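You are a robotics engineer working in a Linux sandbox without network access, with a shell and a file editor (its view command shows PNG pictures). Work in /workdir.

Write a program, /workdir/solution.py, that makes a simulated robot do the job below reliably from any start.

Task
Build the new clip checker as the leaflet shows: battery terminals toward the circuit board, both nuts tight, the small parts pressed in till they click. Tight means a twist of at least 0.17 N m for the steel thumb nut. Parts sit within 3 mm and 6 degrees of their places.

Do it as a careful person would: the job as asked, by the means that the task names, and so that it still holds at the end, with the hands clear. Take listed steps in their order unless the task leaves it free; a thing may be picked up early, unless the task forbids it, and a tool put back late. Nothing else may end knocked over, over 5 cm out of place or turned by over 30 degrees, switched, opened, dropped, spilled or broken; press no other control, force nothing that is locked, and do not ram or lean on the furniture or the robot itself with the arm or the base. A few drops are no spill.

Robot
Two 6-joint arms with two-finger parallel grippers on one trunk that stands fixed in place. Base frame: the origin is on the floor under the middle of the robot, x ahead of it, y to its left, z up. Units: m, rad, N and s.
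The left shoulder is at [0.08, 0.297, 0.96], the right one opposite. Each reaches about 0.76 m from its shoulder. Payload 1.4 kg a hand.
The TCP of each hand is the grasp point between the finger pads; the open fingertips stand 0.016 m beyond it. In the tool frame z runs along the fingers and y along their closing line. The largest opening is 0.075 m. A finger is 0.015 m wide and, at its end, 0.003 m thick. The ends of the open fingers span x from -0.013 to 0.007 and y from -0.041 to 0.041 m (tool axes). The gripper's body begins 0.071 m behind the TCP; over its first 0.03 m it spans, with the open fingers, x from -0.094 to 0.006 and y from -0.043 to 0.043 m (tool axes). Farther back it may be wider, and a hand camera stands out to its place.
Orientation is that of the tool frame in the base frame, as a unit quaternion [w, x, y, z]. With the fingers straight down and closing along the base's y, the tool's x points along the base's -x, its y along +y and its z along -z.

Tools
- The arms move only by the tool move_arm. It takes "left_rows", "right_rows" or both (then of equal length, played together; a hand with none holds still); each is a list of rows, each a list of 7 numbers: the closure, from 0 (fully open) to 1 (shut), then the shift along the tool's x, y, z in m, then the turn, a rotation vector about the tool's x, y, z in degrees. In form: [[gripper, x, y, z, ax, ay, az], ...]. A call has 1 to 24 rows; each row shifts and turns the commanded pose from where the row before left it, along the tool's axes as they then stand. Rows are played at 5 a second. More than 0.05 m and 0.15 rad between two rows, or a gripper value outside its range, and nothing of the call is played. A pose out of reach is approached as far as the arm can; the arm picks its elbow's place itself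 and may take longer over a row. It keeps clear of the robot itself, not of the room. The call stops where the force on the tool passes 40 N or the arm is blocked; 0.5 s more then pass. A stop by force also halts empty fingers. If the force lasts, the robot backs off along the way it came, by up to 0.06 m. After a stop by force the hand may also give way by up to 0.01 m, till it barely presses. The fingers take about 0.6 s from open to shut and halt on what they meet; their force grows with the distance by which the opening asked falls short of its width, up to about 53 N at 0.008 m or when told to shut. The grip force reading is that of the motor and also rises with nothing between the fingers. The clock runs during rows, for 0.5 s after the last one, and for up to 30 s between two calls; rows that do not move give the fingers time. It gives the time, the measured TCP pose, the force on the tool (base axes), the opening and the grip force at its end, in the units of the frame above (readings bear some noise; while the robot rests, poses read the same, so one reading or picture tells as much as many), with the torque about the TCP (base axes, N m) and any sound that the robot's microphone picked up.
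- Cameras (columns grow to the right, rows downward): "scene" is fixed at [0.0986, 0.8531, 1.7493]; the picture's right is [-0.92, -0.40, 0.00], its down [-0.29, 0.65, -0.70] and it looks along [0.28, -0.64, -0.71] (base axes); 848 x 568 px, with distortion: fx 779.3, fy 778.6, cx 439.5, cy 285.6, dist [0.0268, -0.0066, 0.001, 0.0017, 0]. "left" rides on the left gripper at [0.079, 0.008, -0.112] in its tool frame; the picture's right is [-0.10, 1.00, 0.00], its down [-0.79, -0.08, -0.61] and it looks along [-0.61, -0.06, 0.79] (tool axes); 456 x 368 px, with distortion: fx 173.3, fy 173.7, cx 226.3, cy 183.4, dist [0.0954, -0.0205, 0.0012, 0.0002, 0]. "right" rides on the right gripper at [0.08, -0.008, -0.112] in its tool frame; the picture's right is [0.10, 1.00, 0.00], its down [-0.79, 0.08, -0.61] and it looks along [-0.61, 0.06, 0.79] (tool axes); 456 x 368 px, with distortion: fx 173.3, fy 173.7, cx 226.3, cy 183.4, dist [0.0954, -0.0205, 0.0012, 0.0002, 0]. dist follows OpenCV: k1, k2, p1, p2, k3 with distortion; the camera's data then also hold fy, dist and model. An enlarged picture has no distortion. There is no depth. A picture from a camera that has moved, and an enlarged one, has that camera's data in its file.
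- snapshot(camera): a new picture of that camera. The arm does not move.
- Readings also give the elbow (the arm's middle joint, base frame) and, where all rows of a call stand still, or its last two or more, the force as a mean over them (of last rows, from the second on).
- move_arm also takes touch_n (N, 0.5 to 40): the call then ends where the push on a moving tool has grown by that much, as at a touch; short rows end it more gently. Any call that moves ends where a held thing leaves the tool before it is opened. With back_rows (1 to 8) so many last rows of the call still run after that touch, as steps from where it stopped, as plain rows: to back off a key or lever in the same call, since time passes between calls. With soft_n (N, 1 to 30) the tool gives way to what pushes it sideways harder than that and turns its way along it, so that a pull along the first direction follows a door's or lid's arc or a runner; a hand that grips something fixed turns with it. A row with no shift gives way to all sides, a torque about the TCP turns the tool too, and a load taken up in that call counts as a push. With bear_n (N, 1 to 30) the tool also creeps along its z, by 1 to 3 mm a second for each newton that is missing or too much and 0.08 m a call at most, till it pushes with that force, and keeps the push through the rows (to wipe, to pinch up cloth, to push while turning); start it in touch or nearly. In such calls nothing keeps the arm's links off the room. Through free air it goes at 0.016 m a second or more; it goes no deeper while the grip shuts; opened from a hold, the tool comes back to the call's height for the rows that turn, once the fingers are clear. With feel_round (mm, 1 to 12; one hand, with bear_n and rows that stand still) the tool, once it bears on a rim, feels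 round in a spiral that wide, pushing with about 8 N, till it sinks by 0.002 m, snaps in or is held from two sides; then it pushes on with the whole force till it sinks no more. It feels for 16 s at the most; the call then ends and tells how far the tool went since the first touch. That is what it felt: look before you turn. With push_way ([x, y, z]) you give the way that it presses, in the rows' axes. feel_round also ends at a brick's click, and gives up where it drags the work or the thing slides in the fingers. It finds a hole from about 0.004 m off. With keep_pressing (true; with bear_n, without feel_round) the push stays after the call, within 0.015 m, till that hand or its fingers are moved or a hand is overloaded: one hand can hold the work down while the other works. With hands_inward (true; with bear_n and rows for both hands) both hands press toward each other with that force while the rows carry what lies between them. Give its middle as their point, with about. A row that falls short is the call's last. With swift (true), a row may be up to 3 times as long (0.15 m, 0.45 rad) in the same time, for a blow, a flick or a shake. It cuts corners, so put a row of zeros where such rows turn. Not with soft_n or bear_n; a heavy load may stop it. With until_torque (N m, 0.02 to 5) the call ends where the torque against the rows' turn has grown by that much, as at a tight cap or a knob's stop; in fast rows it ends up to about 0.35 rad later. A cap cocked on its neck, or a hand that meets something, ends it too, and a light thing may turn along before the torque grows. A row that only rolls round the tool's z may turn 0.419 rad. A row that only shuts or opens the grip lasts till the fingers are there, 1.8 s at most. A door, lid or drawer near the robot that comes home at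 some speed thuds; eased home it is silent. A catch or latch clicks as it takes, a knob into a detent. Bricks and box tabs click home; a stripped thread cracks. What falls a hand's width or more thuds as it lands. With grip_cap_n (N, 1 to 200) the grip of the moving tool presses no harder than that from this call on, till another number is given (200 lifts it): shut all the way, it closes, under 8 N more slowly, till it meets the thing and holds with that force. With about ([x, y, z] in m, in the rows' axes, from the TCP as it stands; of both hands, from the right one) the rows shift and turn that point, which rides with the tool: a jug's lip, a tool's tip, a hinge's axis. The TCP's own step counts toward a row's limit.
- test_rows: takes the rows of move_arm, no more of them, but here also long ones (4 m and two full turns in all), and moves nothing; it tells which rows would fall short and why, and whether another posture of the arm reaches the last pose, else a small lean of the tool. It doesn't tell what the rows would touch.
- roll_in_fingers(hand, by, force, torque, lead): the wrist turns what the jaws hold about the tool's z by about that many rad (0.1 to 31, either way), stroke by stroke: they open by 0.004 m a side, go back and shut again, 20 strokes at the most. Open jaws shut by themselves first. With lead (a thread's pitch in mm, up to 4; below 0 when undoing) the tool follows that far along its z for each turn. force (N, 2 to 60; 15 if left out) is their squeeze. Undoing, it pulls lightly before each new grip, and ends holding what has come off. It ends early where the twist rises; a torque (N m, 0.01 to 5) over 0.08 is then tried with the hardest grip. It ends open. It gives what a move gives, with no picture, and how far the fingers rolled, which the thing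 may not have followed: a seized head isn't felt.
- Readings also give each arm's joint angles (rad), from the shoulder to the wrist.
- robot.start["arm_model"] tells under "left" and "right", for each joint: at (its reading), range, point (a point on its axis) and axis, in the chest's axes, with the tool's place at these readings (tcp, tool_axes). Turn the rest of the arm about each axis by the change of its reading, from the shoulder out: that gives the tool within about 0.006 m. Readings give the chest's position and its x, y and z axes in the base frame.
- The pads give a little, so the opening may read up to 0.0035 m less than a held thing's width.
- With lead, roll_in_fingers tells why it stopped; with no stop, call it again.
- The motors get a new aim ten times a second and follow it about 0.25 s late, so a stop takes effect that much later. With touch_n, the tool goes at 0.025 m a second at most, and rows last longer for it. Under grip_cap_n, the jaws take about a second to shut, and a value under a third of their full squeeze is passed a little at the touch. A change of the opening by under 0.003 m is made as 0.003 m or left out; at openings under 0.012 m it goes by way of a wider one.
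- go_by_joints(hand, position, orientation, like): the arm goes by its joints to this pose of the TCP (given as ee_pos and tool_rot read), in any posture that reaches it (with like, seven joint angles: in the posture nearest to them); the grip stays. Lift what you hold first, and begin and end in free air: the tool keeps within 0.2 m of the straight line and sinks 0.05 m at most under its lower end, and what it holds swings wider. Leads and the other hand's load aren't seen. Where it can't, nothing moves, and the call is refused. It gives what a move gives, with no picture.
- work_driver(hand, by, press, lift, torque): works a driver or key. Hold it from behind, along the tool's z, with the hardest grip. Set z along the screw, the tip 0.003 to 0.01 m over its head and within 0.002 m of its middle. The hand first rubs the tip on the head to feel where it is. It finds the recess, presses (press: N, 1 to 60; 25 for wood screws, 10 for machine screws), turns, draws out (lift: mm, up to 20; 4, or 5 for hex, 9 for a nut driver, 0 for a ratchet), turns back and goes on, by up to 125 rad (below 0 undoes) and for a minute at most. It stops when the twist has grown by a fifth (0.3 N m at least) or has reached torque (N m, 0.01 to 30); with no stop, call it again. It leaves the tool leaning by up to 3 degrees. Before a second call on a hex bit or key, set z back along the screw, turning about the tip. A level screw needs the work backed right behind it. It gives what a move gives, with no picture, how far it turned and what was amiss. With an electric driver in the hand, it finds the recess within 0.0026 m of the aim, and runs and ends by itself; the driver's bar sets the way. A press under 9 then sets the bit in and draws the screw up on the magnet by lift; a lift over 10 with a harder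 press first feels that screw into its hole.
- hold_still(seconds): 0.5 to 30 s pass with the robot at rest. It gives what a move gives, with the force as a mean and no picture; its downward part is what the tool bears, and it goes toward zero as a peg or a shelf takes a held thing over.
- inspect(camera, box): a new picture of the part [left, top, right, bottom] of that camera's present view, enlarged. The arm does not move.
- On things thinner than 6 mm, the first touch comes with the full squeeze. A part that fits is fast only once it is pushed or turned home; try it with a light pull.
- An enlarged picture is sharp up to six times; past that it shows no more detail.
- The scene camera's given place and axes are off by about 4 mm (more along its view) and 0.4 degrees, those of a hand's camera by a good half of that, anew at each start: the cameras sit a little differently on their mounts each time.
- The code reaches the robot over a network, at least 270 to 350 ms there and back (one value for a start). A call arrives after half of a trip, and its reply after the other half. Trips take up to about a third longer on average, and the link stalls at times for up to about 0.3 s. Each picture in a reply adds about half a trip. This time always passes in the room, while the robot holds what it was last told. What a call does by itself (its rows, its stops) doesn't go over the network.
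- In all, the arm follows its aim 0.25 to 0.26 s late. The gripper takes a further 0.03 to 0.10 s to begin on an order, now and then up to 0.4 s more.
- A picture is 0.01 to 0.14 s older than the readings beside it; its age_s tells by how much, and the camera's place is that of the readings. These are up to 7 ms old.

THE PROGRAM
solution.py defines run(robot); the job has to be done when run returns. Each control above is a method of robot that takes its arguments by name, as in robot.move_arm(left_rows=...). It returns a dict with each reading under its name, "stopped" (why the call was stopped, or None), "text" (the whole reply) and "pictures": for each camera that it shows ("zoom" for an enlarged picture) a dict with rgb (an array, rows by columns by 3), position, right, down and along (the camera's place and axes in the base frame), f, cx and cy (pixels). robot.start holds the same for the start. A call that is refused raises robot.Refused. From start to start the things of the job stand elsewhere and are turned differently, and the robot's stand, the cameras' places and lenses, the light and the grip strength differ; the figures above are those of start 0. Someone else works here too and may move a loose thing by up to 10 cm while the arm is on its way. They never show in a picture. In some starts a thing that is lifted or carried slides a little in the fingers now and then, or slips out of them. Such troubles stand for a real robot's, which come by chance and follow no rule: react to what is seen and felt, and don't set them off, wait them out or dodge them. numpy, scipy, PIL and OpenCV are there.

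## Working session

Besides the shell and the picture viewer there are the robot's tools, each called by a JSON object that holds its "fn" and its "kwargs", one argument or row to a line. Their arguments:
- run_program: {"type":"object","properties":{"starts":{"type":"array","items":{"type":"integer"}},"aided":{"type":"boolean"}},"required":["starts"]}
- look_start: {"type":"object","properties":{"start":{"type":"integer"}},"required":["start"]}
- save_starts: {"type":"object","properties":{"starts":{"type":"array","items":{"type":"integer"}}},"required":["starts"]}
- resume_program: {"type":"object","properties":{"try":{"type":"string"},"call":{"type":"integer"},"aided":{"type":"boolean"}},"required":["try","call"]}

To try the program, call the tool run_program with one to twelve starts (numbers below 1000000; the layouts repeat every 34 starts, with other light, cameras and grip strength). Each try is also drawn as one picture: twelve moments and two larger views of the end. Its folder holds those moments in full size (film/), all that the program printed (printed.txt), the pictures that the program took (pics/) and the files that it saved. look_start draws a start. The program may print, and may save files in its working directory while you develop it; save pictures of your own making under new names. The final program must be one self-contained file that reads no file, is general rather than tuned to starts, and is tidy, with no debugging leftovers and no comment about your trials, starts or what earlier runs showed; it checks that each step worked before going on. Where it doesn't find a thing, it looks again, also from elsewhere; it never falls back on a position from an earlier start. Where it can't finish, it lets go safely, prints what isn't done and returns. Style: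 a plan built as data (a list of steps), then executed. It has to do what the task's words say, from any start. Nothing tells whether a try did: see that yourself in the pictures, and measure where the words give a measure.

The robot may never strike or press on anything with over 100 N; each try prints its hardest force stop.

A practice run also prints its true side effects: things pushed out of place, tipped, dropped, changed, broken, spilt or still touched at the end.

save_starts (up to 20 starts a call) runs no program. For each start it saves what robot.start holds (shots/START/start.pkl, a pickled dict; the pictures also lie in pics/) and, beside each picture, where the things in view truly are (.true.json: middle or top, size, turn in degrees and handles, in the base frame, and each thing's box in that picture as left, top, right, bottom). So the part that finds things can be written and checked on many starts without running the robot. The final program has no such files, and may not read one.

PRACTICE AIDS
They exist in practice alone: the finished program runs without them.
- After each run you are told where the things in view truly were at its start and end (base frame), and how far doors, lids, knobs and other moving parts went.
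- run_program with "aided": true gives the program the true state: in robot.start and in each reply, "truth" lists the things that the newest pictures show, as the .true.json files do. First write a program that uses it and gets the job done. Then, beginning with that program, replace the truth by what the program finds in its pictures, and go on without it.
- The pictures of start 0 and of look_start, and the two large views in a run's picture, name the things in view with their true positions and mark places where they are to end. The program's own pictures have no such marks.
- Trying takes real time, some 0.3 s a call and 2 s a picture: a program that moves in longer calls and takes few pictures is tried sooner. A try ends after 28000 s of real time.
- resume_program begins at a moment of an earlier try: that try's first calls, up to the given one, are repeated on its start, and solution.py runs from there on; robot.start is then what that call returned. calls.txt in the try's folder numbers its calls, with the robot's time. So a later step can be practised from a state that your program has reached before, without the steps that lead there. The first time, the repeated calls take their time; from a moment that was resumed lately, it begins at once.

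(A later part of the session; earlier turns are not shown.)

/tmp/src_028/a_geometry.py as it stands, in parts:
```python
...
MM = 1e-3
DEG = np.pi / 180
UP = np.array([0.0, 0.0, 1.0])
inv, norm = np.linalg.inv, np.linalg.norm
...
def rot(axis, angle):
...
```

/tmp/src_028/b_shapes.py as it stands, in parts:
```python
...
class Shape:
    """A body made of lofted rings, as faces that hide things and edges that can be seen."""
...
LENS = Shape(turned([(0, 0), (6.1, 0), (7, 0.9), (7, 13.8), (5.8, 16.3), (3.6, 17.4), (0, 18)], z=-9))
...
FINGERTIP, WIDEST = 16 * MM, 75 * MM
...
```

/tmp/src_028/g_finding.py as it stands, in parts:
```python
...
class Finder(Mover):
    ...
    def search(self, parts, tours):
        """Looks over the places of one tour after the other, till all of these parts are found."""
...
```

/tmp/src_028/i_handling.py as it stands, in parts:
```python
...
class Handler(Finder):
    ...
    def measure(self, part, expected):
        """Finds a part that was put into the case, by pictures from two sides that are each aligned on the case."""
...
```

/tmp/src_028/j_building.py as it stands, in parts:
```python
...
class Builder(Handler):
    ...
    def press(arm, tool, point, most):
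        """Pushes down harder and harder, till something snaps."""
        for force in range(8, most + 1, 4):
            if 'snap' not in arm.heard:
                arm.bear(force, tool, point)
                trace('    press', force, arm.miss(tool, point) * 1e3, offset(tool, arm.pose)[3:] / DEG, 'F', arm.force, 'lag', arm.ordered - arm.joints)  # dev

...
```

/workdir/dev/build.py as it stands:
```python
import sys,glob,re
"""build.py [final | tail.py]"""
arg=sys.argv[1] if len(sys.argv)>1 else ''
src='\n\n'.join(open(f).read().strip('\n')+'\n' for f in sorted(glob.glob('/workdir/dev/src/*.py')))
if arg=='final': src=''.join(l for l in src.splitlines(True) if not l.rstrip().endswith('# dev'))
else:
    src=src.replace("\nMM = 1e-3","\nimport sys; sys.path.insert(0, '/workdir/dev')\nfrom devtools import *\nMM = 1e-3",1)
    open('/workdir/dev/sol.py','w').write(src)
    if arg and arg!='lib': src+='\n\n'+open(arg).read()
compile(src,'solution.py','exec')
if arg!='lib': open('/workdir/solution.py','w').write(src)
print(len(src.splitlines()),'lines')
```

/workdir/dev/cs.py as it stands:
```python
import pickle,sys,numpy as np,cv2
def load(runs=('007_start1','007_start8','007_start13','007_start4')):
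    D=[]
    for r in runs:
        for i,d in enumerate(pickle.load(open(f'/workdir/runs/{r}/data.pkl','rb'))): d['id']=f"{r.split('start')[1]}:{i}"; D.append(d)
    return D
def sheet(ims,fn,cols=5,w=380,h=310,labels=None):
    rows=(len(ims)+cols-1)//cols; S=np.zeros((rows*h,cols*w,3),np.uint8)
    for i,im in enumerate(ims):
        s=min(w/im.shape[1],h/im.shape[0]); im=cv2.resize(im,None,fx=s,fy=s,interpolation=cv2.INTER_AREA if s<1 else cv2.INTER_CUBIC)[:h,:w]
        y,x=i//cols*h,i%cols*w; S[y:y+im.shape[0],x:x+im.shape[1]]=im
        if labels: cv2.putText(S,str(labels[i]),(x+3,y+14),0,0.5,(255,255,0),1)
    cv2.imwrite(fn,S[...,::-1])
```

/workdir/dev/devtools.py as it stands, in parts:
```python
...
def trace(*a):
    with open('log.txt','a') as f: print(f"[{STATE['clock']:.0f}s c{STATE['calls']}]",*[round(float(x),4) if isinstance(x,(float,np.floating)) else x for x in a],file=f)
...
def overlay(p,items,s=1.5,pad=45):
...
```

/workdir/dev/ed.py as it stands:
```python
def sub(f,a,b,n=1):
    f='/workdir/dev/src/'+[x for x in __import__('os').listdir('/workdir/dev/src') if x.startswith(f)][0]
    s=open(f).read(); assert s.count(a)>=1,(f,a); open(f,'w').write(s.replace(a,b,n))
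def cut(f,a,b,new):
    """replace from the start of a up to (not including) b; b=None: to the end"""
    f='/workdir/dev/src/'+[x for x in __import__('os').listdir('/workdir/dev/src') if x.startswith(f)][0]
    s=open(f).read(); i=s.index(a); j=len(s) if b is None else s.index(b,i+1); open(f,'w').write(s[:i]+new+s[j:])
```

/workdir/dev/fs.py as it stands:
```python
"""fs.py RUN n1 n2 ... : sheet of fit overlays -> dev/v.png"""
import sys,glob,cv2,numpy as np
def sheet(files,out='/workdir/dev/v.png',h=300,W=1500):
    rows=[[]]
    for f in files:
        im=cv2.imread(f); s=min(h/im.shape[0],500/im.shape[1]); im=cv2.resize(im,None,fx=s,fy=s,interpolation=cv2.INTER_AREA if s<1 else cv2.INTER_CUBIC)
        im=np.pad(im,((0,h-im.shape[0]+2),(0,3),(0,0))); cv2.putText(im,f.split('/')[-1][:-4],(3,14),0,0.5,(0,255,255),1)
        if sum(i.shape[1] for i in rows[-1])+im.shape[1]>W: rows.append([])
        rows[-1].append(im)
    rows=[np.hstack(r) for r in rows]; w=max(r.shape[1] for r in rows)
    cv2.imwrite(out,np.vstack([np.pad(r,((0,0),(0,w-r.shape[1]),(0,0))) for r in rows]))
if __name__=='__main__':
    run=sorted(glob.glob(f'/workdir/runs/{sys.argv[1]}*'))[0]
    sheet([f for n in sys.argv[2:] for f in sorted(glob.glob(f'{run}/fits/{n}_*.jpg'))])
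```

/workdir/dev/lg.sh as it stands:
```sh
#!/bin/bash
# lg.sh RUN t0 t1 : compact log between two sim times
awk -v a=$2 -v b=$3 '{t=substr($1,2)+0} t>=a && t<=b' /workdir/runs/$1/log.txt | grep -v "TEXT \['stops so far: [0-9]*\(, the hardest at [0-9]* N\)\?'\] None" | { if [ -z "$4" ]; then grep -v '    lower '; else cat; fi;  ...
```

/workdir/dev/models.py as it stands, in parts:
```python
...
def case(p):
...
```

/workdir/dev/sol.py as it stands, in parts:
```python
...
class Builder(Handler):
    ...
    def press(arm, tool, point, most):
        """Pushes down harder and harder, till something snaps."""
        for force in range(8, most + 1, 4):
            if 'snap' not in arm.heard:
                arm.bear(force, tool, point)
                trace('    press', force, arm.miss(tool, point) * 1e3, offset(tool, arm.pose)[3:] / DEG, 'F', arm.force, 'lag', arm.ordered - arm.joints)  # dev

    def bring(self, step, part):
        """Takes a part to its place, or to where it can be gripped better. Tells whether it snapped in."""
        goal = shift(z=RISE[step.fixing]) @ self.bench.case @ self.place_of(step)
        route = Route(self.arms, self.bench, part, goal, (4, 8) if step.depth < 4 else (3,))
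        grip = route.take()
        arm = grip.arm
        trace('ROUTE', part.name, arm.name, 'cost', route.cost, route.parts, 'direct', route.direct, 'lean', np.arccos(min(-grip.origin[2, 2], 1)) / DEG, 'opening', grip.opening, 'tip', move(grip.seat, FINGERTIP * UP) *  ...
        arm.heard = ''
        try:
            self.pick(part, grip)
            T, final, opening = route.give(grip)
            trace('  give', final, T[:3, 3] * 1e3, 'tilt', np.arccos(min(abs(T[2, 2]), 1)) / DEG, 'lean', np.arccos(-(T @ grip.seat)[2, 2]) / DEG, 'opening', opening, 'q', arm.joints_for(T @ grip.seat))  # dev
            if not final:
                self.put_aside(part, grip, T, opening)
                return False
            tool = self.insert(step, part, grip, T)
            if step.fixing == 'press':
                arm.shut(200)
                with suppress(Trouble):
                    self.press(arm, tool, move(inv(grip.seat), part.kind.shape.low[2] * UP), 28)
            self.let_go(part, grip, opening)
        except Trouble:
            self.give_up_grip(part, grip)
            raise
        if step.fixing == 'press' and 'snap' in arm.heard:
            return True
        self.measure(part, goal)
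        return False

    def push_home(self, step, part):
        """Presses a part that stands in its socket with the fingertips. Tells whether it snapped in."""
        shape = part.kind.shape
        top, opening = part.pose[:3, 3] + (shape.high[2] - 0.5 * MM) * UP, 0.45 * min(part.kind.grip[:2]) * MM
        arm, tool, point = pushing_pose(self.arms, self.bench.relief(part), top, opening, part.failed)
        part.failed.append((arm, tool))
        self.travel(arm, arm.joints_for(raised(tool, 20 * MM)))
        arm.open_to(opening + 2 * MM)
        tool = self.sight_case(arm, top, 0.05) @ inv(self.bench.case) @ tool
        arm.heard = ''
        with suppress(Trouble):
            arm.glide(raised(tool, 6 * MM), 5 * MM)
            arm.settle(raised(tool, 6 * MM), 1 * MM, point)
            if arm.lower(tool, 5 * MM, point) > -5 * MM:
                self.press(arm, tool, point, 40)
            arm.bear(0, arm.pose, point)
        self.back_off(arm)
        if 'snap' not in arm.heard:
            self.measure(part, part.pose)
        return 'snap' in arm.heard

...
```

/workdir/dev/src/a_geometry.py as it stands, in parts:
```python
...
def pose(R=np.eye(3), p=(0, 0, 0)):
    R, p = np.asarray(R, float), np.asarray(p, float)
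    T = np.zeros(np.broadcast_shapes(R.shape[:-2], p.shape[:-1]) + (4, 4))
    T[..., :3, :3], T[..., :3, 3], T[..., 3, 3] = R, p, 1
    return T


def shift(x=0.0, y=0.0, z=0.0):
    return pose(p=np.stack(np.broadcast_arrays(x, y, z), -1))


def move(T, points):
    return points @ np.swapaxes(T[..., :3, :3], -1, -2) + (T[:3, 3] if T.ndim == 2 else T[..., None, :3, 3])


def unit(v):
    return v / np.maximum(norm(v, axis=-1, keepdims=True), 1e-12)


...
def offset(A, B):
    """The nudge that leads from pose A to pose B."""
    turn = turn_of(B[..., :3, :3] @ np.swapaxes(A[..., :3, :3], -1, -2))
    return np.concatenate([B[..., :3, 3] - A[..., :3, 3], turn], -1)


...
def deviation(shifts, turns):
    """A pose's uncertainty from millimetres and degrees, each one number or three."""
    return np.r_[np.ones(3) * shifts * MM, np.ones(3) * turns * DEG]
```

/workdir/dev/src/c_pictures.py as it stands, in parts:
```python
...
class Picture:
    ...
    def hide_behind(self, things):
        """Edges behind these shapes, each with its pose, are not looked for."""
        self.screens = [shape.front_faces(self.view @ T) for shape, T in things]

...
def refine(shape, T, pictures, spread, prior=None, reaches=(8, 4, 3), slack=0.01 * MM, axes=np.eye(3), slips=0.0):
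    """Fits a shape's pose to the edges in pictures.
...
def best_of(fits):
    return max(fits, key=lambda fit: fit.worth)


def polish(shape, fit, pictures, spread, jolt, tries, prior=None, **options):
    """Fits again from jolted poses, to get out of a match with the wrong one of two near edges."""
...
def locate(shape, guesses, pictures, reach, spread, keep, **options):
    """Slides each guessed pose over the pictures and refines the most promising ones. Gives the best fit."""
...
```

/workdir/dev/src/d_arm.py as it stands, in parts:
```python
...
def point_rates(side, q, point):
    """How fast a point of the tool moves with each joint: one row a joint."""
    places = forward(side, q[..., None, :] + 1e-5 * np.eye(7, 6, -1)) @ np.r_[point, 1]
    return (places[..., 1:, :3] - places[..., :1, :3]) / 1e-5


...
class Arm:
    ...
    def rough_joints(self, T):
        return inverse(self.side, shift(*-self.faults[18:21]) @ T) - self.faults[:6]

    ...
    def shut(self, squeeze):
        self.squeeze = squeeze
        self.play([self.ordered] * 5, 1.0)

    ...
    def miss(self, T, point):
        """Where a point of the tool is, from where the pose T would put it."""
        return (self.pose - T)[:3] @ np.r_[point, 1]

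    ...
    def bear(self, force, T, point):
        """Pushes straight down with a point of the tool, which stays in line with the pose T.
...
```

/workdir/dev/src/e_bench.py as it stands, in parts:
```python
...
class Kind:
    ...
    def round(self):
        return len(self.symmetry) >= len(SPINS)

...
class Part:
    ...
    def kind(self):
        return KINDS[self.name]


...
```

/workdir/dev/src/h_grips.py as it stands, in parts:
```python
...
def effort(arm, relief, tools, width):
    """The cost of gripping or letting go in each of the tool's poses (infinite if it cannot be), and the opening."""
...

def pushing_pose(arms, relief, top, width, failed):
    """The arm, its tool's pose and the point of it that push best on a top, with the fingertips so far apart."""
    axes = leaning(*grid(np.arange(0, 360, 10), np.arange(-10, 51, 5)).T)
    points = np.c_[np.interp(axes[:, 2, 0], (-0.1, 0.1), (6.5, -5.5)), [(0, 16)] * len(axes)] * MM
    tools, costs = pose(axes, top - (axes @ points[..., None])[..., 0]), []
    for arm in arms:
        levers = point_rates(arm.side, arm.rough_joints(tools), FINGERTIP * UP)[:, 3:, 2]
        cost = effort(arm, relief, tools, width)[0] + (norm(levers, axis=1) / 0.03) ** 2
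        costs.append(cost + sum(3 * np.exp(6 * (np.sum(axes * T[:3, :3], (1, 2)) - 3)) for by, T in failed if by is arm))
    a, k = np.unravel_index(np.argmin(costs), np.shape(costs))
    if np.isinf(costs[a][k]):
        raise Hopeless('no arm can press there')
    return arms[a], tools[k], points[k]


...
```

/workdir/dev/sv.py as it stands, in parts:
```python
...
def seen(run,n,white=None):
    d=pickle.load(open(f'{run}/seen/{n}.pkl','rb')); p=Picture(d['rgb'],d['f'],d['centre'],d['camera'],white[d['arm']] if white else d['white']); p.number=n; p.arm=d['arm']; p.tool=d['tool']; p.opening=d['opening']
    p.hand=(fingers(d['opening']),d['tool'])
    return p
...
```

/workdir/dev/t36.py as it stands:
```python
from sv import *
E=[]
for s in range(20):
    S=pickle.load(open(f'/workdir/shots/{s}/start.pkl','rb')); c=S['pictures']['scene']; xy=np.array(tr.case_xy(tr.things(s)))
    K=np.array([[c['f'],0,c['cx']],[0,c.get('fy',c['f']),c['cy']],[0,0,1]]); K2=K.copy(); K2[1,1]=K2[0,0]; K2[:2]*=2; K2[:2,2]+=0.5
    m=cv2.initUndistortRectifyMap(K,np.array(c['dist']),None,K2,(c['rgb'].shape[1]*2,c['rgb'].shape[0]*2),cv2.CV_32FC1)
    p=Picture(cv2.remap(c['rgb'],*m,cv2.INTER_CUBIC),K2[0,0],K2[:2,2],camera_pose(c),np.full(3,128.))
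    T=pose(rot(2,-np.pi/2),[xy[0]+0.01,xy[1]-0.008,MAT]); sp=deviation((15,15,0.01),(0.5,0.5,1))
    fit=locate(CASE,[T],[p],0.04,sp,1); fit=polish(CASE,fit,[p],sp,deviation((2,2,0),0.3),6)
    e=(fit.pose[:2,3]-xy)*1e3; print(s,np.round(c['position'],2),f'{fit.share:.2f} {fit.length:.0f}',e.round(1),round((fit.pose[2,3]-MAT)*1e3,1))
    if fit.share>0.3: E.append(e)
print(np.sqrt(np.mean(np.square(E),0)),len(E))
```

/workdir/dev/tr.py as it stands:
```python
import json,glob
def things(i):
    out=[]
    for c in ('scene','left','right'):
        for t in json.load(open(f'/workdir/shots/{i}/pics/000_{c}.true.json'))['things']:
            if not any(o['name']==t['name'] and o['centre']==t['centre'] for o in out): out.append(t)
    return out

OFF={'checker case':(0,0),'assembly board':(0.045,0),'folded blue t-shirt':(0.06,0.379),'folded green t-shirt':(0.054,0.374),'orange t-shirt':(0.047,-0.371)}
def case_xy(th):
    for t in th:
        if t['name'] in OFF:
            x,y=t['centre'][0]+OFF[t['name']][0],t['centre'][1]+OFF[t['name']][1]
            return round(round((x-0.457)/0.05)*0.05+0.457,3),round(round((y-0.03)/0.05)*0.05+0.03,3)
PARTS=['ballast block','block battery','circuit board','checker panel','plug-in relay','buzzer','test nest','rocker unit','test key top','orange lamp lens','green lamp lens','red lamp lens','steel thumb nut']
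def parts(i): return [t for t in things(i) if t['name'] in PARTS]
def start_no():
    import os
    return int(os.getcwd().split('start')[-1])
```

```bash
cd /workdir/dev; python3 - <<'E'
from ed import *
sub('j_',"""        for force in range(8, most + 1, 4):
            if 'snap' not in arm.heard:
                arm.bear(force, tool, point)
                trace('    press', force, arm.miss(tool, point) * 1e3, offset(tool, arm.pose)[3:] / DEG, 'F', arm.force, 'lag', arm.ordered - arm.joints)  # dev
""","""        start = arm.miss(tool, point)[2]
        for force in range(8, most + 1, 4):
            if arm.snapped or start - arm.miss(tool, point)[2] > (5 + 0.35 * force) * MM:
                break
            with suppress(Trouble):
                arm.bear(force, tool, point)
            trace('    press', force, arm.miss(tool, point) * 1e3, offset(tool, arm.pose)[3:] / DEG, 'F', arm.force, 'lag', arm.ordered - arm.joints)  # dev
""")
sub('j_','"""Pushes down harder and harder, till something snaps."""','"""Pushes down harder and harder, till something snaps or the tool slides off."""')
sub('j_',"arm.heard = ''","arm.sounds = []",2)
sub('j_',"""            if step.fixing == 'press':
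                arm.shut(200)
                with suppress(Trouble):
                    self.press(arm, tool, move(inv(grip.seat), part.kind.shape.low[2] * UP), 28)
""","""            foot = move(inv(grip.seat), part.kind.shape.low[2] * UP)
            if step.fixing == 'press':
                arm.shut(200)
                self.press(arm, tool, foot, 20 if wrist_lever(arm, tool, foot) < 0.06 else 0)
""")
sub('j_',"if step.fixing == 'press' and 'snap' in arm.heard:","if step.fixing == 'press' and arm.snapped:")
sub('j_',"self.press(arm, tool, point, 40)","self.press(arm, tool, point, 36)")
sub('j_',"if 'snap' not in arm.heard:\n            self.measure(part, part.pose)\n        return 'snap' in arm.heard","if not arm.snapped:\n            self.measure(part, part.pose)\n        return arm.snapped")
sub('h_',"def pushing_pose(","""def wrist_lever(arm, tools, point):
    \"\"\"The lever by which a push straight down at a point of the tool bends the wrist.\"\"\"
    return norm(point_rates(arm.side, arm.rough_joints(tools), point)[..., 3:, 2], axis=-1)


def pushing_pose(""")
sub('h_',"""        levers = point_rates(arm.side, arm.rough_joints(tools), FINGERTIP * UP)[:, 3:, 2]
        cost = effort(arm, relief, tools, width)[0] + (norm(levers, axis=1) / 0.03) ** 2
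""","""        cost = effort(arm, relief, tools, width)[0] + (wrist_lever(arm, tools, FINGERTIP * UP) / 0.03) ** 2
""")
E
python3 build.py lib; sed -i 's/^def trace_match.*/def trace_match(name,fit,miss,pictures): pass/' devtools.py
for s in 0 1 4 8 10 11 13 16 17; do f=../runs/028_start$s/log.txt; [ -f $f ] && echo "== $s" && grep -E 'fit[0-9]+ case ' $f | awk '{for(i=1;i<=NF;i++){if($i=="share")s=$(i+1); if($i=="len")l=$(i+1)}; printf "%s/%s ", substr(s,3),l}' | cut -c1-520; echo; done; python3 t36.py
```

```text
1892 lines
== 0
57/3462 

== 1
52/3581 43/1471 45/1150 45/1120 47/1664 44/1810 44/1144 49/1102 44/1504 47/2053 43/2163 43/1881 47/1887 43/1930 46/2746 49/2520 47/2951 43/2579 41/2314 42/1951 49/2309 50/1866 50/2217 53/1304 50/2499 58/618 57/597 56/288 58/416 50/1486 49/1495 48/1564 49/1564 48/1582 50/915 55/513 55/1856 50/1426 44/1329 47/1285 80/340 58/1414 74/407 53/983 52/884 52/1546 50/1362 52/1444 54/1261 44/2457 56/1611 56/1577 48/2145 46/1699 49/1923 46/1629 56/1200 56/1291 57/1099 55/861 

== 4
57/3685 52/1281 55/1150 56/1102 53/1646 50/1798 54/1192 56/1049 54/1599 50/2056 42/1716 43/1514 43/1825 52/2157 56/1795 54/2012 52/2674 53/2440 46/2007 49/2005 58/1798 58/1777 61/1842 59/1805 00/0 87/472 83/481 54/1462 69/306 62/1459 60/1462 61/1435 61/1417 61/1392 60/1404 61/1489 59/974 67/614 66/1332 68/562 72/476 74/354 60/1612 68/1380 57/387 65/999 64/913 59/1280 59/1408 61/1726 59/1687 58/1668 57/2884 58/2030 56/1992 56/1798 61/1560 61/1450 64/1326 65/1212 

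== 8
55/3940 

== 10
61/3738 42/1454 43/1331 42/1617 49/2657 41/1615 39/1435 43/1726 43/2499 49/2603 49/2529 50/2740 46/3135 52/2400 53/2297 48/2151 48/1873 51/2070 54/1258 46/2520 61/814 70/541 55/802 62/511 75/562 61/1471 60/1465 58/1495 63/895 66/642 65/1573 57/1273 56/1281 56/1302 56/1296 56/1281 58/994 76/320 52/1016 69/639 49/1330 51/1278 59/1883 66/1485 00/0 60/2914 58/2929 59/1409 

== 11
57/3881 

== 13
59/3949 50/1952 50/1961 51/2104 56/1810 51/2125 48/1902 48/1917 49/2294 47/1978 

== 16
55/3750 51/1570 

== 17
60/3212 38/1547 34/1220 36/1222 36/1255 38/1243 40/1578 55/2752 53/2059 55/1593 51/2104 50/2069 44/2612 45/2249 45/2689 41/3287 24/2735 38/2714 40/2057 24/2301 40/2166 51/1371 44/1060 40/920 38/2485 24/2503 40/1548 00/0 

0 [0.1  0.85 1.75] 0.42 2876 [ 2.7 -1.8] 0.0
1 [ 0.2  -0.22  1.79] 0.54 3506 [ 5.4 -1.6] 0.0
2 [0.1  0.71 1.52] 0.22 2853 [ 0.3 -4.2] 0.0
3 [ 0.24 -0.97  1.57] 0.48 2725 [-5.7 -9.1] 0.0
4 [ 0.2  -0.6   1.45] 0.49 2945 [-10.7   7.3] 0.0
5 [0.43 0.63 1.42] 0.48 2790 [-0.2  1.3] -0.0
6 [ 0.34 -0.59  1.57] 0.50 3132 [-4.3 -8.8] -0.0
7 [ 0.22 -0.65  1.46] 0.52 2992 [0.8 7.5] 0.0
8 [0.25 0.84 1.46] 0.32 2692 [ 9.2 -7.3] 0.0
9 [0.12 0.83 1.34] 0.38 2300 [-8.2 19.4] -0.0
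10 [0.21 0.31 1.74] 0.14 3492 [-10.1   6. ] 0.0
11 [0.08 0.7  1.37] 0.41 2553 [ 14.6 -13.1] 0.0
12 [ 0.2  -0.23  1.74] 0.41 3536 [4.2 4.6] 0.0
13 [ 0.12 -0.57  1.36] 0.44 2885 [ 2.2 17.5] 0.0
14 [ 0.34 -0.61  1.47] 0.55 2954 [ 5.  10.3] 0.0
15 [ 0.21 -0.61  1.54] 0.36 3212 [8.6 6.9] 0.0
16 [ 0.22 -0.42  1.72] 0.50 3444 [12.   5.9] 0.0
17 [ 0.03 -0.08  1.78] 0.56 3509 [ 2.1 -1.2] 0.0
18 [ 0.27 -0.06  1.81] 0.37 3557 [-0.   6.5] 0.0
19 [0.15 0.61 1.45] 0.60 2823 [8.1 4. ] -0.0
[7.08 8.99] 18
```

```bash
cd /workdir/dev; cat > t37.py <<'E'
from sv import *
import re
def old(shape,case,p):
    spread=deviation(2,0.4)
    fit = polish(shape, refine(shape, case, [p], spread), [p], spread, deviation(0.7, 0.2), 3, case)
    if fit.share < 0.4: fit = best_of([fit, locate(shape, [case], [p], 20 * MM, spread, 1)])
    return fit
def new(shape,case,p):
    spread=deviation(4,0.6)
    ray=unit(case[:3,3]-p.camera[:3,3])
    guesses=[shift(z=z*MM)@case for z in (-8,-4,0,4,8)]
    fit=best_of([refine(shape,case,[p],spread),locate(shape,guesses,[p],12*MM,spread,3,prior=case)])
    return polish(shape,fit,[p],spread,deviation(0.8,0.25),4,case)
for st in map(int,sys.argv[1:]):
    run=f'/workdir/runs/028_start{st}'; step=None
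    for l in open(run+'/log.txt'):
        m=re.search(r'STEP (\d+)',l)
        if m: step=int(m[1]); S=pickle.load(open(f'{run}/state/{step}.pkl','rb')); shape=Shape(*S['lofts'])
        m=re.search(r'fit(\d+) case pics \[(\d+)\] share (\S+) len (\d+)',l)
        if m and step is not None and int(m[4])>0:
            p=seen(run,int(m[2])); p.hide_behind([p.hand]); t=time.time(); a=old(shape,S['case'],p); t1=time.time(); b=new(shape,S['case'],p); t2=time.time()
            d=norm((a.pose-b.pose)[:3,3])*1e3
            if d>1.0 or float(m[3])<0.41: print(st,step,m[1],m[3],f'old {a.share:.2f} new {b.share:.2f} d {d:.1f}',(offset(S['case'],a.pose)/deviation(1,1)).round(1),(offset(S['case'],b.pose)/deviation(1,1)).round(1),f'{t1-t:.1f} {t2-t1:.1f}s')
E
python3 t37.py 17 10 1
```

```text
17 0 25 0.38 old 0.34 new 0.34 d 0.1 [-2.7  0.7 -3.2  0.2  0.2  0. ] [-2.8  0.7 -3.3  0.2  0.2  0. ] 0.1 0.1s
17 0 27 0.34 old 0.31 new 0.31 d 0.0 [-2.   0.5 -2.8 -0.3  0.2  0.1] [-2.   0.5 -2.8 -0.3  0.2  0.1] 0.1 0.1s
17 0 29 0.36 old 0.32 new 0.32 d 0.1 [-1.9  1.  -2.  -0.1  0.3  0.2] [-1.9  1.1 -2.  -0.2  0.3  0.2] 0.1 0.1s
17 0 31 0.36 old 0.32 new 0.32 d 0.1 [-1.2 -0.9 -2.8 -0.2  0.3 -0.1] [-1.1 -1.  -2.7 -0.2  0.4 -0. ] 0.1 0.1s
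17 0 33 0.38 old 0.33 new 0.33 d 0.1 [-0.9 -0.7 -3.  -0.2  0.2 -0.2] [-0.8 -0.7 -2.9 -0.2  0.3 -0.1] 0.1 0.1s
17 0 34 0.40 old 0.37 new 0.37 d 0.1 [-1.1 -0.1 -2.8  0.1  0.2 -0.1] [-1.1 -0.1 -2.9  0.1  0.2 -0.1] 0.1 0.1s
17 3 66 0.24 old 0.23 new 0.36 d 2.8 [-0.8  0.9 -3.7 -0.4  0.1  0.1] [-0.7 -1.9 -3.8 -0.3 -0.   0.2] 0.2 0.3s
17 3 71 0.38 old 0.36 new 0.37 d 0.1 [ 0.1 -1.6 -1.9 -0.1 -0.1  0.2] [ 0.1 -1.6 -1.9 -0.1 -0.1  0.2] 0.2 0.3s
17 3 73 0.40 old 0.38 new 0.38 d 0.1 [-0.1 -1.1 -3.5 -0.1  0.1  0. ] [-0.  -1.1 -3.6 -0.1  0.1  0. ] 0.2 0.3s
17 3 74 0.24 old 0.23 new 0.33 d 2.2 [ 0.5 -0.8 -3.6 -1.4 -0.1 -0.4] [ 0.2 -2.9 -3.1 -0.6  0.1 -0.1] 0.2 0.3s
17 3 75 0.40 old 0.39 new 0.39 d 0.1 [-0.4 -1.8 -4.1 -0.2 -0.3  0.1] [-0.4 -1.9 -4.2 -0.2 -0.4  0.1] 0.2 0.2s
17 4 90 0.40 old 0.38 new 0.39 d 0.1 [-1.6 -3.2 -1.1  0.1 -0.1 -0.4] [-1.6 -3.2 -1.2 -0.1 -0.1 -0.4] 0.1 0.2s
17 4 91 0.38 old 0.27 new 0.36 d 2.5 [-1.9 -3.4 -1.7  1.3  0.4  0. ] [-1.8 -1.5 -3.3 -0.1  0.4 -0. ] 0.2 0.3s
17 4 93 0.24 old 0.23 new 0.38 d 3.2 [-1.  -6.5 -2.2  0.3  0.5 -0.4] [-0.6 -3.4 -3.2 -0.   0.4 -0.4] 0.2 0.3s
17 4 94 0.40 old 0.38 new 0.38 d 0.1 [-2.8 -2.2 -3.  -0.3  0.3 -0.1] [-2.7 -2.2 -3.1 -0.3  0.2 -0.2] 0.1 0.2s
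10 1 32 0.39 old 0.34 new 0.34 d 1.3 [-1.   0.6  1.3 -0.1 -0.3 -0.3] [-0.6  1.5  0.6  0.5 -0.   0.1] 0.1 0.2s
10 5 66 0.70 old 0.20 new 0.21 d 2.1 [-0.7  2.5  2.9  1.5  0.7 -0.5] [-0.9  4.   4.3  2.3  0.2 -0.4] 0.2 0.4s
10 5 70 0.75 old 0.22 new 0.19 d 4.0 [-3.3 -0.1  7.3  0.2 -0.4 -0.3] [-3.8 -2.8 10.3  0.4  0.2 -0.2] 0.3 0.4s
1 5 83 0.57 old 0.14 new 0.15 d 2.4 [-1.1  0.1  1.7 -0.5 -0.3 -0.1] [-2.4  0.6  3.7 -0.5  0.2 -0.1] 0.3 0.4s
1 5 84 0.56 old 0.17 new 0.16 d 3.3 [-0.9  0.9  6.8  1.  -0.2 -0. ] [ 1.2  3.2  7.9 -0.1  0.4 -0.5] 0.3 0.4s
1 5 85 0.58 old 0.18 new 0.18 d 2.6 [ 0.8 -1.1  9.1  0.1 -0.8 -0.2] [ 0.2 -3.2 10.6  1.3 -0.8  0.4] 0.3 0.4s
1 7 145 0.74 old 0.49 new 0.68 d 2.0 [ 0.9 -0.8  1.9  0.2  0.5 -0.2] [ 1.4 -1.7  0.2  0.2  0.3  0.1] 0.1 0.3s
```

```bash
cd /workdir/dev; for s in 1 4 10 13 17; do f=../runs/028_start$s/log.txt; for k in sight held measure; do echo -n "$s $k: "; grep -E "fit[0-9]+ $k " $f | awk '{for(i=1;i<=NF;i++){if($i=="share")s=$(i+1)}; n=substr($4,1,3); if(n!=p) printf "%s:", n; p=n; printf "%s ", substr(s,3)}' | cut -c1-330; echo; done; done; grep -h TROUBLE ../runs/028_start{1,4,10,13,16,17}/log.txt | cut -d' ' -f3- | cut -c1-90 | sort | uniq -c | sort -rn | head -20
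```

```text
1 sight: sig:57 62 64 53 60 61 61 68 82 54 55 57 60 59 59 60 58 58 59 58 59 58 58 56 58 54 60 51 66 63 63 64 63 64 65 62 63 64 61 62 61 63 62 62 56 52 62 71 68 61 48 57 60 62 56 54 47 56 

1 held: hel:61 67 66 46 65 66 65 53 48 49 56 57 55 50 55 61 53 49 68 67 59 47 49 48 57 57 51 51 50 57 52 51 52 58 55 52 38 39 58 51 44 62 64 51 55 48 48 46 61 64 48 49 47 50 44 39 32 33 

1 measure: mea:50 50 45 48 74 54 53 54 52 57 47 29 

4 sight: sig:74 74 56 63 74 81 64 66 63 68 69 69 69 70 69 69 69 70 70 69 69 68 69 70 68 71 61 68 65 65 64 66 65 62 64 65 63 66 66 63 62 64 63 53 58 69 71 71 69 73 75 63 58 53 60 73 76 66 67 50 51 59 55 58 39 60 59 55 59 57 58 46 59 60 57 60 67 68 69 61 63 

4 held: hel:80 80 76 75 74 74 76 50 42 47 55 48 49 68 63 60 85 72 70 69 71 61 61 65 65 60 66 66 64 64 63 63 63 59 58 54 62 65 71 70 65 67 67 62 63 62 70 66 66 68 62 56 62 61 49 51 70 68 59 67 46 48 61 59 59 52 56 51 54 56 60 49 55 55 46 50 57 60 72 59 57 49 55 

4 measure: mea:61 59 48 54 60 66 64 55 60 63 

10 sight: sig:62 58 57 79 80 67 65 64 66 67 67 67 68 67 69 67 67 67 67 66 68 68 69 68 64 68 63 53 60 60 59 61 61 60 61 59 61 60 61 61 59 60 62 61 56 80 74 70 

10 held: hel:55 52 50 47 36 48 59 58 54 70 58 59 78 72 66 63 64 64 64 68 66 64 63 69 67 60 54 59 58 57 57 57 61 56 53 68 70 67 69 67 

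10 measure: mea:47 44 52 67 61 64 61 48 57 28 

13 sight: sig:62 69 66 

13 held: hel:68 62 64 70 63 63 63 

13 measure: mea:55 52 

17 sight: sig:54 53 54 75 57 70 80 64 62 72 77 84 84 82 65 

17 held: hel:55 43 49 46 48 45 49 55 66 60 65 50 47 46 59 48 66 48 37 68 69 71 71 79 60 60 

17 measure: mea:56 54 37 69 

      6 TROUBLE the case does not show where it was
      2 TROUBLE the fingers do not get round the relay
      2 TROUBLE the fingers do not get round the buzzer
      1 TROUBLE there is no room to put the green lens down
      1 TROUBLE the rocker does not show where it was put
      1 TROUBLE the orange lens does not show where it was put
      1 TROUBLE the green lens is not where it was
      1 TROUBLE the green lens has moved
      1 TROUBLE the fingers do not get round the green lens
      1 TROUBLE the fingers do not get round the battery
      1 TROUBLE the ballast is not held as planned
```

```bash
cd /workdir/dev; grep -n "STEP 13" ../runs/028_start1/log.txt; t=$(grep "STEP 13" ../runs/028_start1/log.txt | sed 's/^\[\([0-9]*\)s.*/\1/'); W=190 ./lg.sh 028_start1 $t $((t+330)) all | head -60
```

```text
675:[3124s c1443] STEP 13 orange lens cpu 240.2663 real 6500.0085
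[3124s] STEP 13 orange lens cpu 240.2663 real 6500.0085
[3124s] ROUTE orange lens right cost 20.5486 [ 7.32 3.09 inf 15. ] direct False lean 49.9997 o3 tip [ 0.12 0. -3.01]
[3148s] fit197 sight orange lens [244] share 0.56 len 84 at [ 261.8 -148. 756. ] tilt 91.4 moved [ 0.13 0.42 -0.69 1.06 -0.89 -0.21]
[3161s] at grip: miss [-0.31 0.17 -1.01 0. -0.08 0.01] F [-0.9 0.2 -1.7]
[3163s] shut: opening 12.6 of 14.0 moved [ 0.73 -0.39 -0.7 0.09 -0.14 -0.1 ] grip force 41.6
[3167s] fit198 held orange lens [245] share 0.39 len 74 at [ 263.1 -144.8 792.1] tilt 96.4 moved [-2.49 0.09 2.19 0.54 -4.93 -0.04] o126
[3167s] give True [481.24 1.95 801.7 ] tilt 0.0 lean 44.9355 o22 q [0.31 1.15 1.03 0.9 0.77 1.67]
[3177s] fit199 held orange lens [246] share 0.32 len 77 at [483.1 -0. 838.1] tilt 3.1 moved [-0.43 0.52 1.27 -1.88 -1.75 -0.88] o126
[3177s] fit200 case [247] share 0.56 len 1200 at [442.9 24.1 749.9] tilt 0.3 moved [ 1.35 -0.35 0.17 -0.12 -0.28 -0.22]
[3183s] fit201 held orange lens [248] share 0.33 len 77 at [482.4 -0. 813.6] tilt 2.3 moved [-0.75 0.01 0.67 -0.44 -2.17 0.59] o126
[3183s] fit202 case [249] share 0.56 len 1291 at [443.9 22.7 749.5] tilt 0.4 moved [ 2.37 -1.83 -0.21 -0.1 -0.39 -0.36]
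[3194s] lower [0.5 0.13 6.69] lag 3.8912 F [ 1.1 -0.2 0.2]
[3195s] lower [-0.9 0.38 4.95] lag 3.579 F [ 3.7 0.6 -0.3]
[3196s] lower [-1.58 0.89 3.91] lag 4.0445 F [ 3. 0.3 -0.9]
[3197s] lower [-0.6 -1. 1.65] lag 3.3419 F [-3.4 0.1 1.2]
[3199s] lower [ 0.08 -0.03 -1.41] lag 1.7214 F [-0.8 -0.7 0.5]
[3200s] lower [ 0.52 -0.56 0. ] lag 4.6334 F [-6.5 0. 0.8]
[3201s] lower [ 1.91 -1.39 -0.66] lag 5.4805 F [4. 0.4 0.8]
[3202s] lower [ 0.87 -0.12 -1.14] lag 6.5021 F [-5.6 -0.2 1.3]
[3204s] lower [ 0.97 -0.29 -1.19] lag 7.9642 F [-0.8 -0.6 1.2]
[3204s] lowered -1.1867 miss [ 0.97 -0.29 -1.19]
[3208s] press 8 [-0.53 -0.14 -4.93] [-0.8 -0.3 0.23] F [8.5 2.1 5.3] lag [-0. 0.05 0.02 0.01 0.12 0. ]
[3209s] press 12 [-1.47 0.1 -8.65] [-1.29 -0.44 0.58] F [-9.1 0.8 12.5] lag [-0. 0.07 0.04 -0. 0.18 0.01]
[3211s] press 16 [-1.27 -0.44 -9.91] [-1.27 -0.55 0.52] F [-0.7 1.3 17.4] lag [-0. 0.1 0.05 -0. 0.24 0.01]
[3213s] press 20 [ -1.33 -0.89 -11.21] [-1.43 -0.61 0.58] F [ 1.2 1.5 20.2] lag [-0. 0.13 0.06 -0. 0.3 0.01]
[3214s] press 24 [ -1.97 -1.08 -13.06] [-1.62 -0.75 0.63] F [-4.1 -0.3 25. ] lag [-0.01 0.16 0.06 0. 0.37 0.01]
[3217s] TEXT ['stops so far: 1', 'stopped in row 3 (right hand): the arm was blocked (hand on something outside); the commanded pose is now the measured one
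[3223s] fit203 case [250] share 0.57 len 1099 at [441.2 25.5 750.2] tilt 0.3 moved [-0.35 1.03 0.47 0.16 -0.25 0.04]
[3239s] fit204 case [251] share 0.55 len 861 at [443. 23.4 749.5] tilt 0.1 moved [ 1.43 -1.08 -0.22 0.1 0.01 -0.09]
[3239s] fit205 measure orange lens [250, 251] share 0.29 len 72 at [480.1 2.5 799.5] tilt 6.5 off [-0.54 -1.15 -2.2 5.69 -3.24 -0. ]
[3239s] TROUBLE the orange lens does not show where it was put
[3357s] missing ['orange lens']
```

```bash
cd /workdir/runs/028_start1; ls; grep -E '^\[32(0|1|2)[0-9]s' log.txt | grep TEXT | cut -c1-420; tail -5 printed.txt | cut -c1-300; grep -n -i -E 'snap|heard' calls.txt | tail -3 | cut -c1-200; sed -n '1490,1500p' calls.txt | cut -c1-160; cd ..; python3 ../dev/fs.py 028_start1 199 201 205
```

```text
calls.txt
film
film.png
fits
log.txt
pics
printed.txt
seen
solution.py
state
[3217s c1487]   TEXT ['stops so far: 1', 'stopped in row 3 (right hand): the arm was blocked (hand on something outside); the commanded pose is now the measured one'] stopped in row 3 (right hand): the arm was blocked (hand on something outside); the commanded pose is now the measured one
[3218s c1488]   TEXT ['stops so far: 1'] None
[3220s c1489]   TEXT ['stops so far: 1'] None
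[3223s c1490]   TEXT ['stops so far: 1'] None
[3228s c1492]   TEXT ['stops so far: 1'] None
battery: the fingers do not get round the battery
orange lens: the orange lens does not show where it was put
failed
1490 3223.2 s move_arm
1491 3223.7 s inspect
1492 3227.5 s move_arm
1493 3228.7 s go_by_joints
1494 3231.2 s move_arm
1495 3234.8 s move_arm
1496 3237.3 s move_arm
1497 3239.2 s move_arm
1498 3239.7 s inspect
1499 3243.6 s move_arm
1500 3244.1 s inspect
```

View /workdir/dev/v.png

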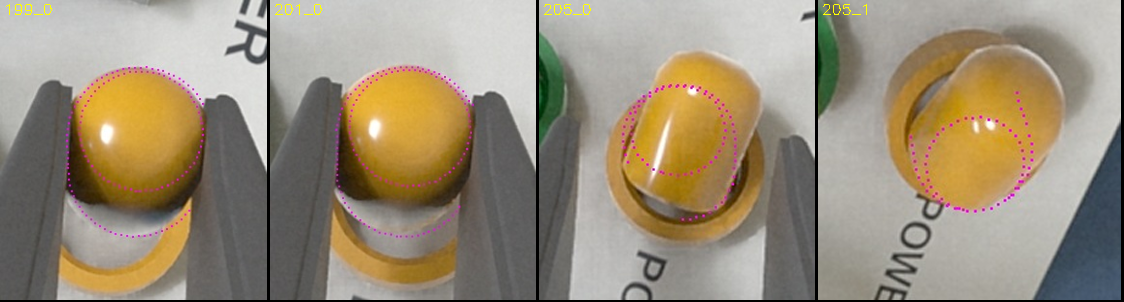

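```bash
cd /workdir/dev; cat > t38.py <<'E'
from sv import *
from devtools import overlay
run='/workdir/runs/028_start1'; ims=[]
for n,c in ((245,(263.1,-144.8,792.1)),(246,(483.1,0,838.1)),(248,(482.4,0,813.6))):
    p=seen(run,n); p.hide_behind([p.hand]); tool=p.tool; c=np.array(c)*MM; res=[]
    for turn in range(0,360,6):
        R=tool[:3,:3]@rot(1,turn*DEG); T=pose(R,c)
        o=dict(spread=deviation((3,0.5,3),(1.5,2,1.5)),axes=tool[:3,:3],prior=T)
        f=locate(LENS,[T],[p],6*MM,keep=1,**o); f=polish(LENS,f,[p],jolt=deviation((0.6,0.2,1.5),(1,2,1)),tries=4,**o)
        res.append((f.worth,turn,f))
    res.sort(key=lambda r:-r[0]); print(n,[(t,round(f.share,2),round(w,1),(move(inv(tool),f.pose[:3,3])*1e3).round(1).tolist()) for w,t,f in res[:5]])
    print('  up is',np.degrees(np.arctan2(tool[2,0],tool[2,2]))%360,'view',np.degrees(np.arctan2(*(tool[:3,:3].T@(p.camera[:3,3]-c))[[0,2]]))%360)
    ims+= [overlay(p,[(LENS,res[0][2].pose)],s=2)]
p=seen(run,244); ims.append(cv2.resize((255*(p.rgb/255.)**0.7).astype(np.uint8),None,fx=1,fy=1))
h=max(i.shape[0] for i in ims); cv2.imwrite('/workdir/dev/v.png',np.hstack([np.pad(i,((0,h-i.shape[0]),(0,4),(0,0))) for i in ims])[...,::-1])
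E
python3 t38.py
```

```text
245 [(318, np.float64(0.39), np.float64(18.8), [-0.9, -0.1, 15.3]), (126, np.float64(0.47), np.float64(16.5), [-4.9, 0.6, 23.5]), (132, np.float64(0.47), np.float64(15.7), [-4.5, 0.5, 22.9]), (324, np.float64(0.35), np.float64(13.6), [-1.0, 0.0, 16.6]), (288, np.float64(0.37), np.float64(13.3), [-4.8, 0.5, 18.2])]
  up is 231.46627895134668 view 148.03845523055435
246 [(198, np.float64(0.45), np.float64(13.3), [-3.1, -0.2, 15.3]), (150, np.float64(0.38), np.float64(12.6), [-1.2, 0.7, 19.5]), (156, np.float64(0.38), np.float64(12.1), [-1.7, 0.7, 20.3]), (306, np.float64(0.33), np.float64(12.1), [-2.8, 0.8, 17.3]), (126, np.float64(0.4), np.float64(12.0), [-4.9, 0.7, 23.9])]
  up is 135.13065549126875 view 148.1893226013882
248 [(120, np.float64(0.53), np.float64(18.9), [-0.6, 0.3, 14.5]), (204, np.float64(0.5), np.float64(17.9), [-8.3, 0.8, 24.1]), (6, np.float64(0.41), np.float64(17.8), [-4.3, 0.8, 21.1]), (210, np.float64(0.5), np.float64(17.7), [-8.3, 0.8, 24.1]), (198, np.float64(0.5), np.float64(17.1), [-8.2, 0.8, 23.9])]
  up is 133.45173102257047 view 148.06632560870975
```

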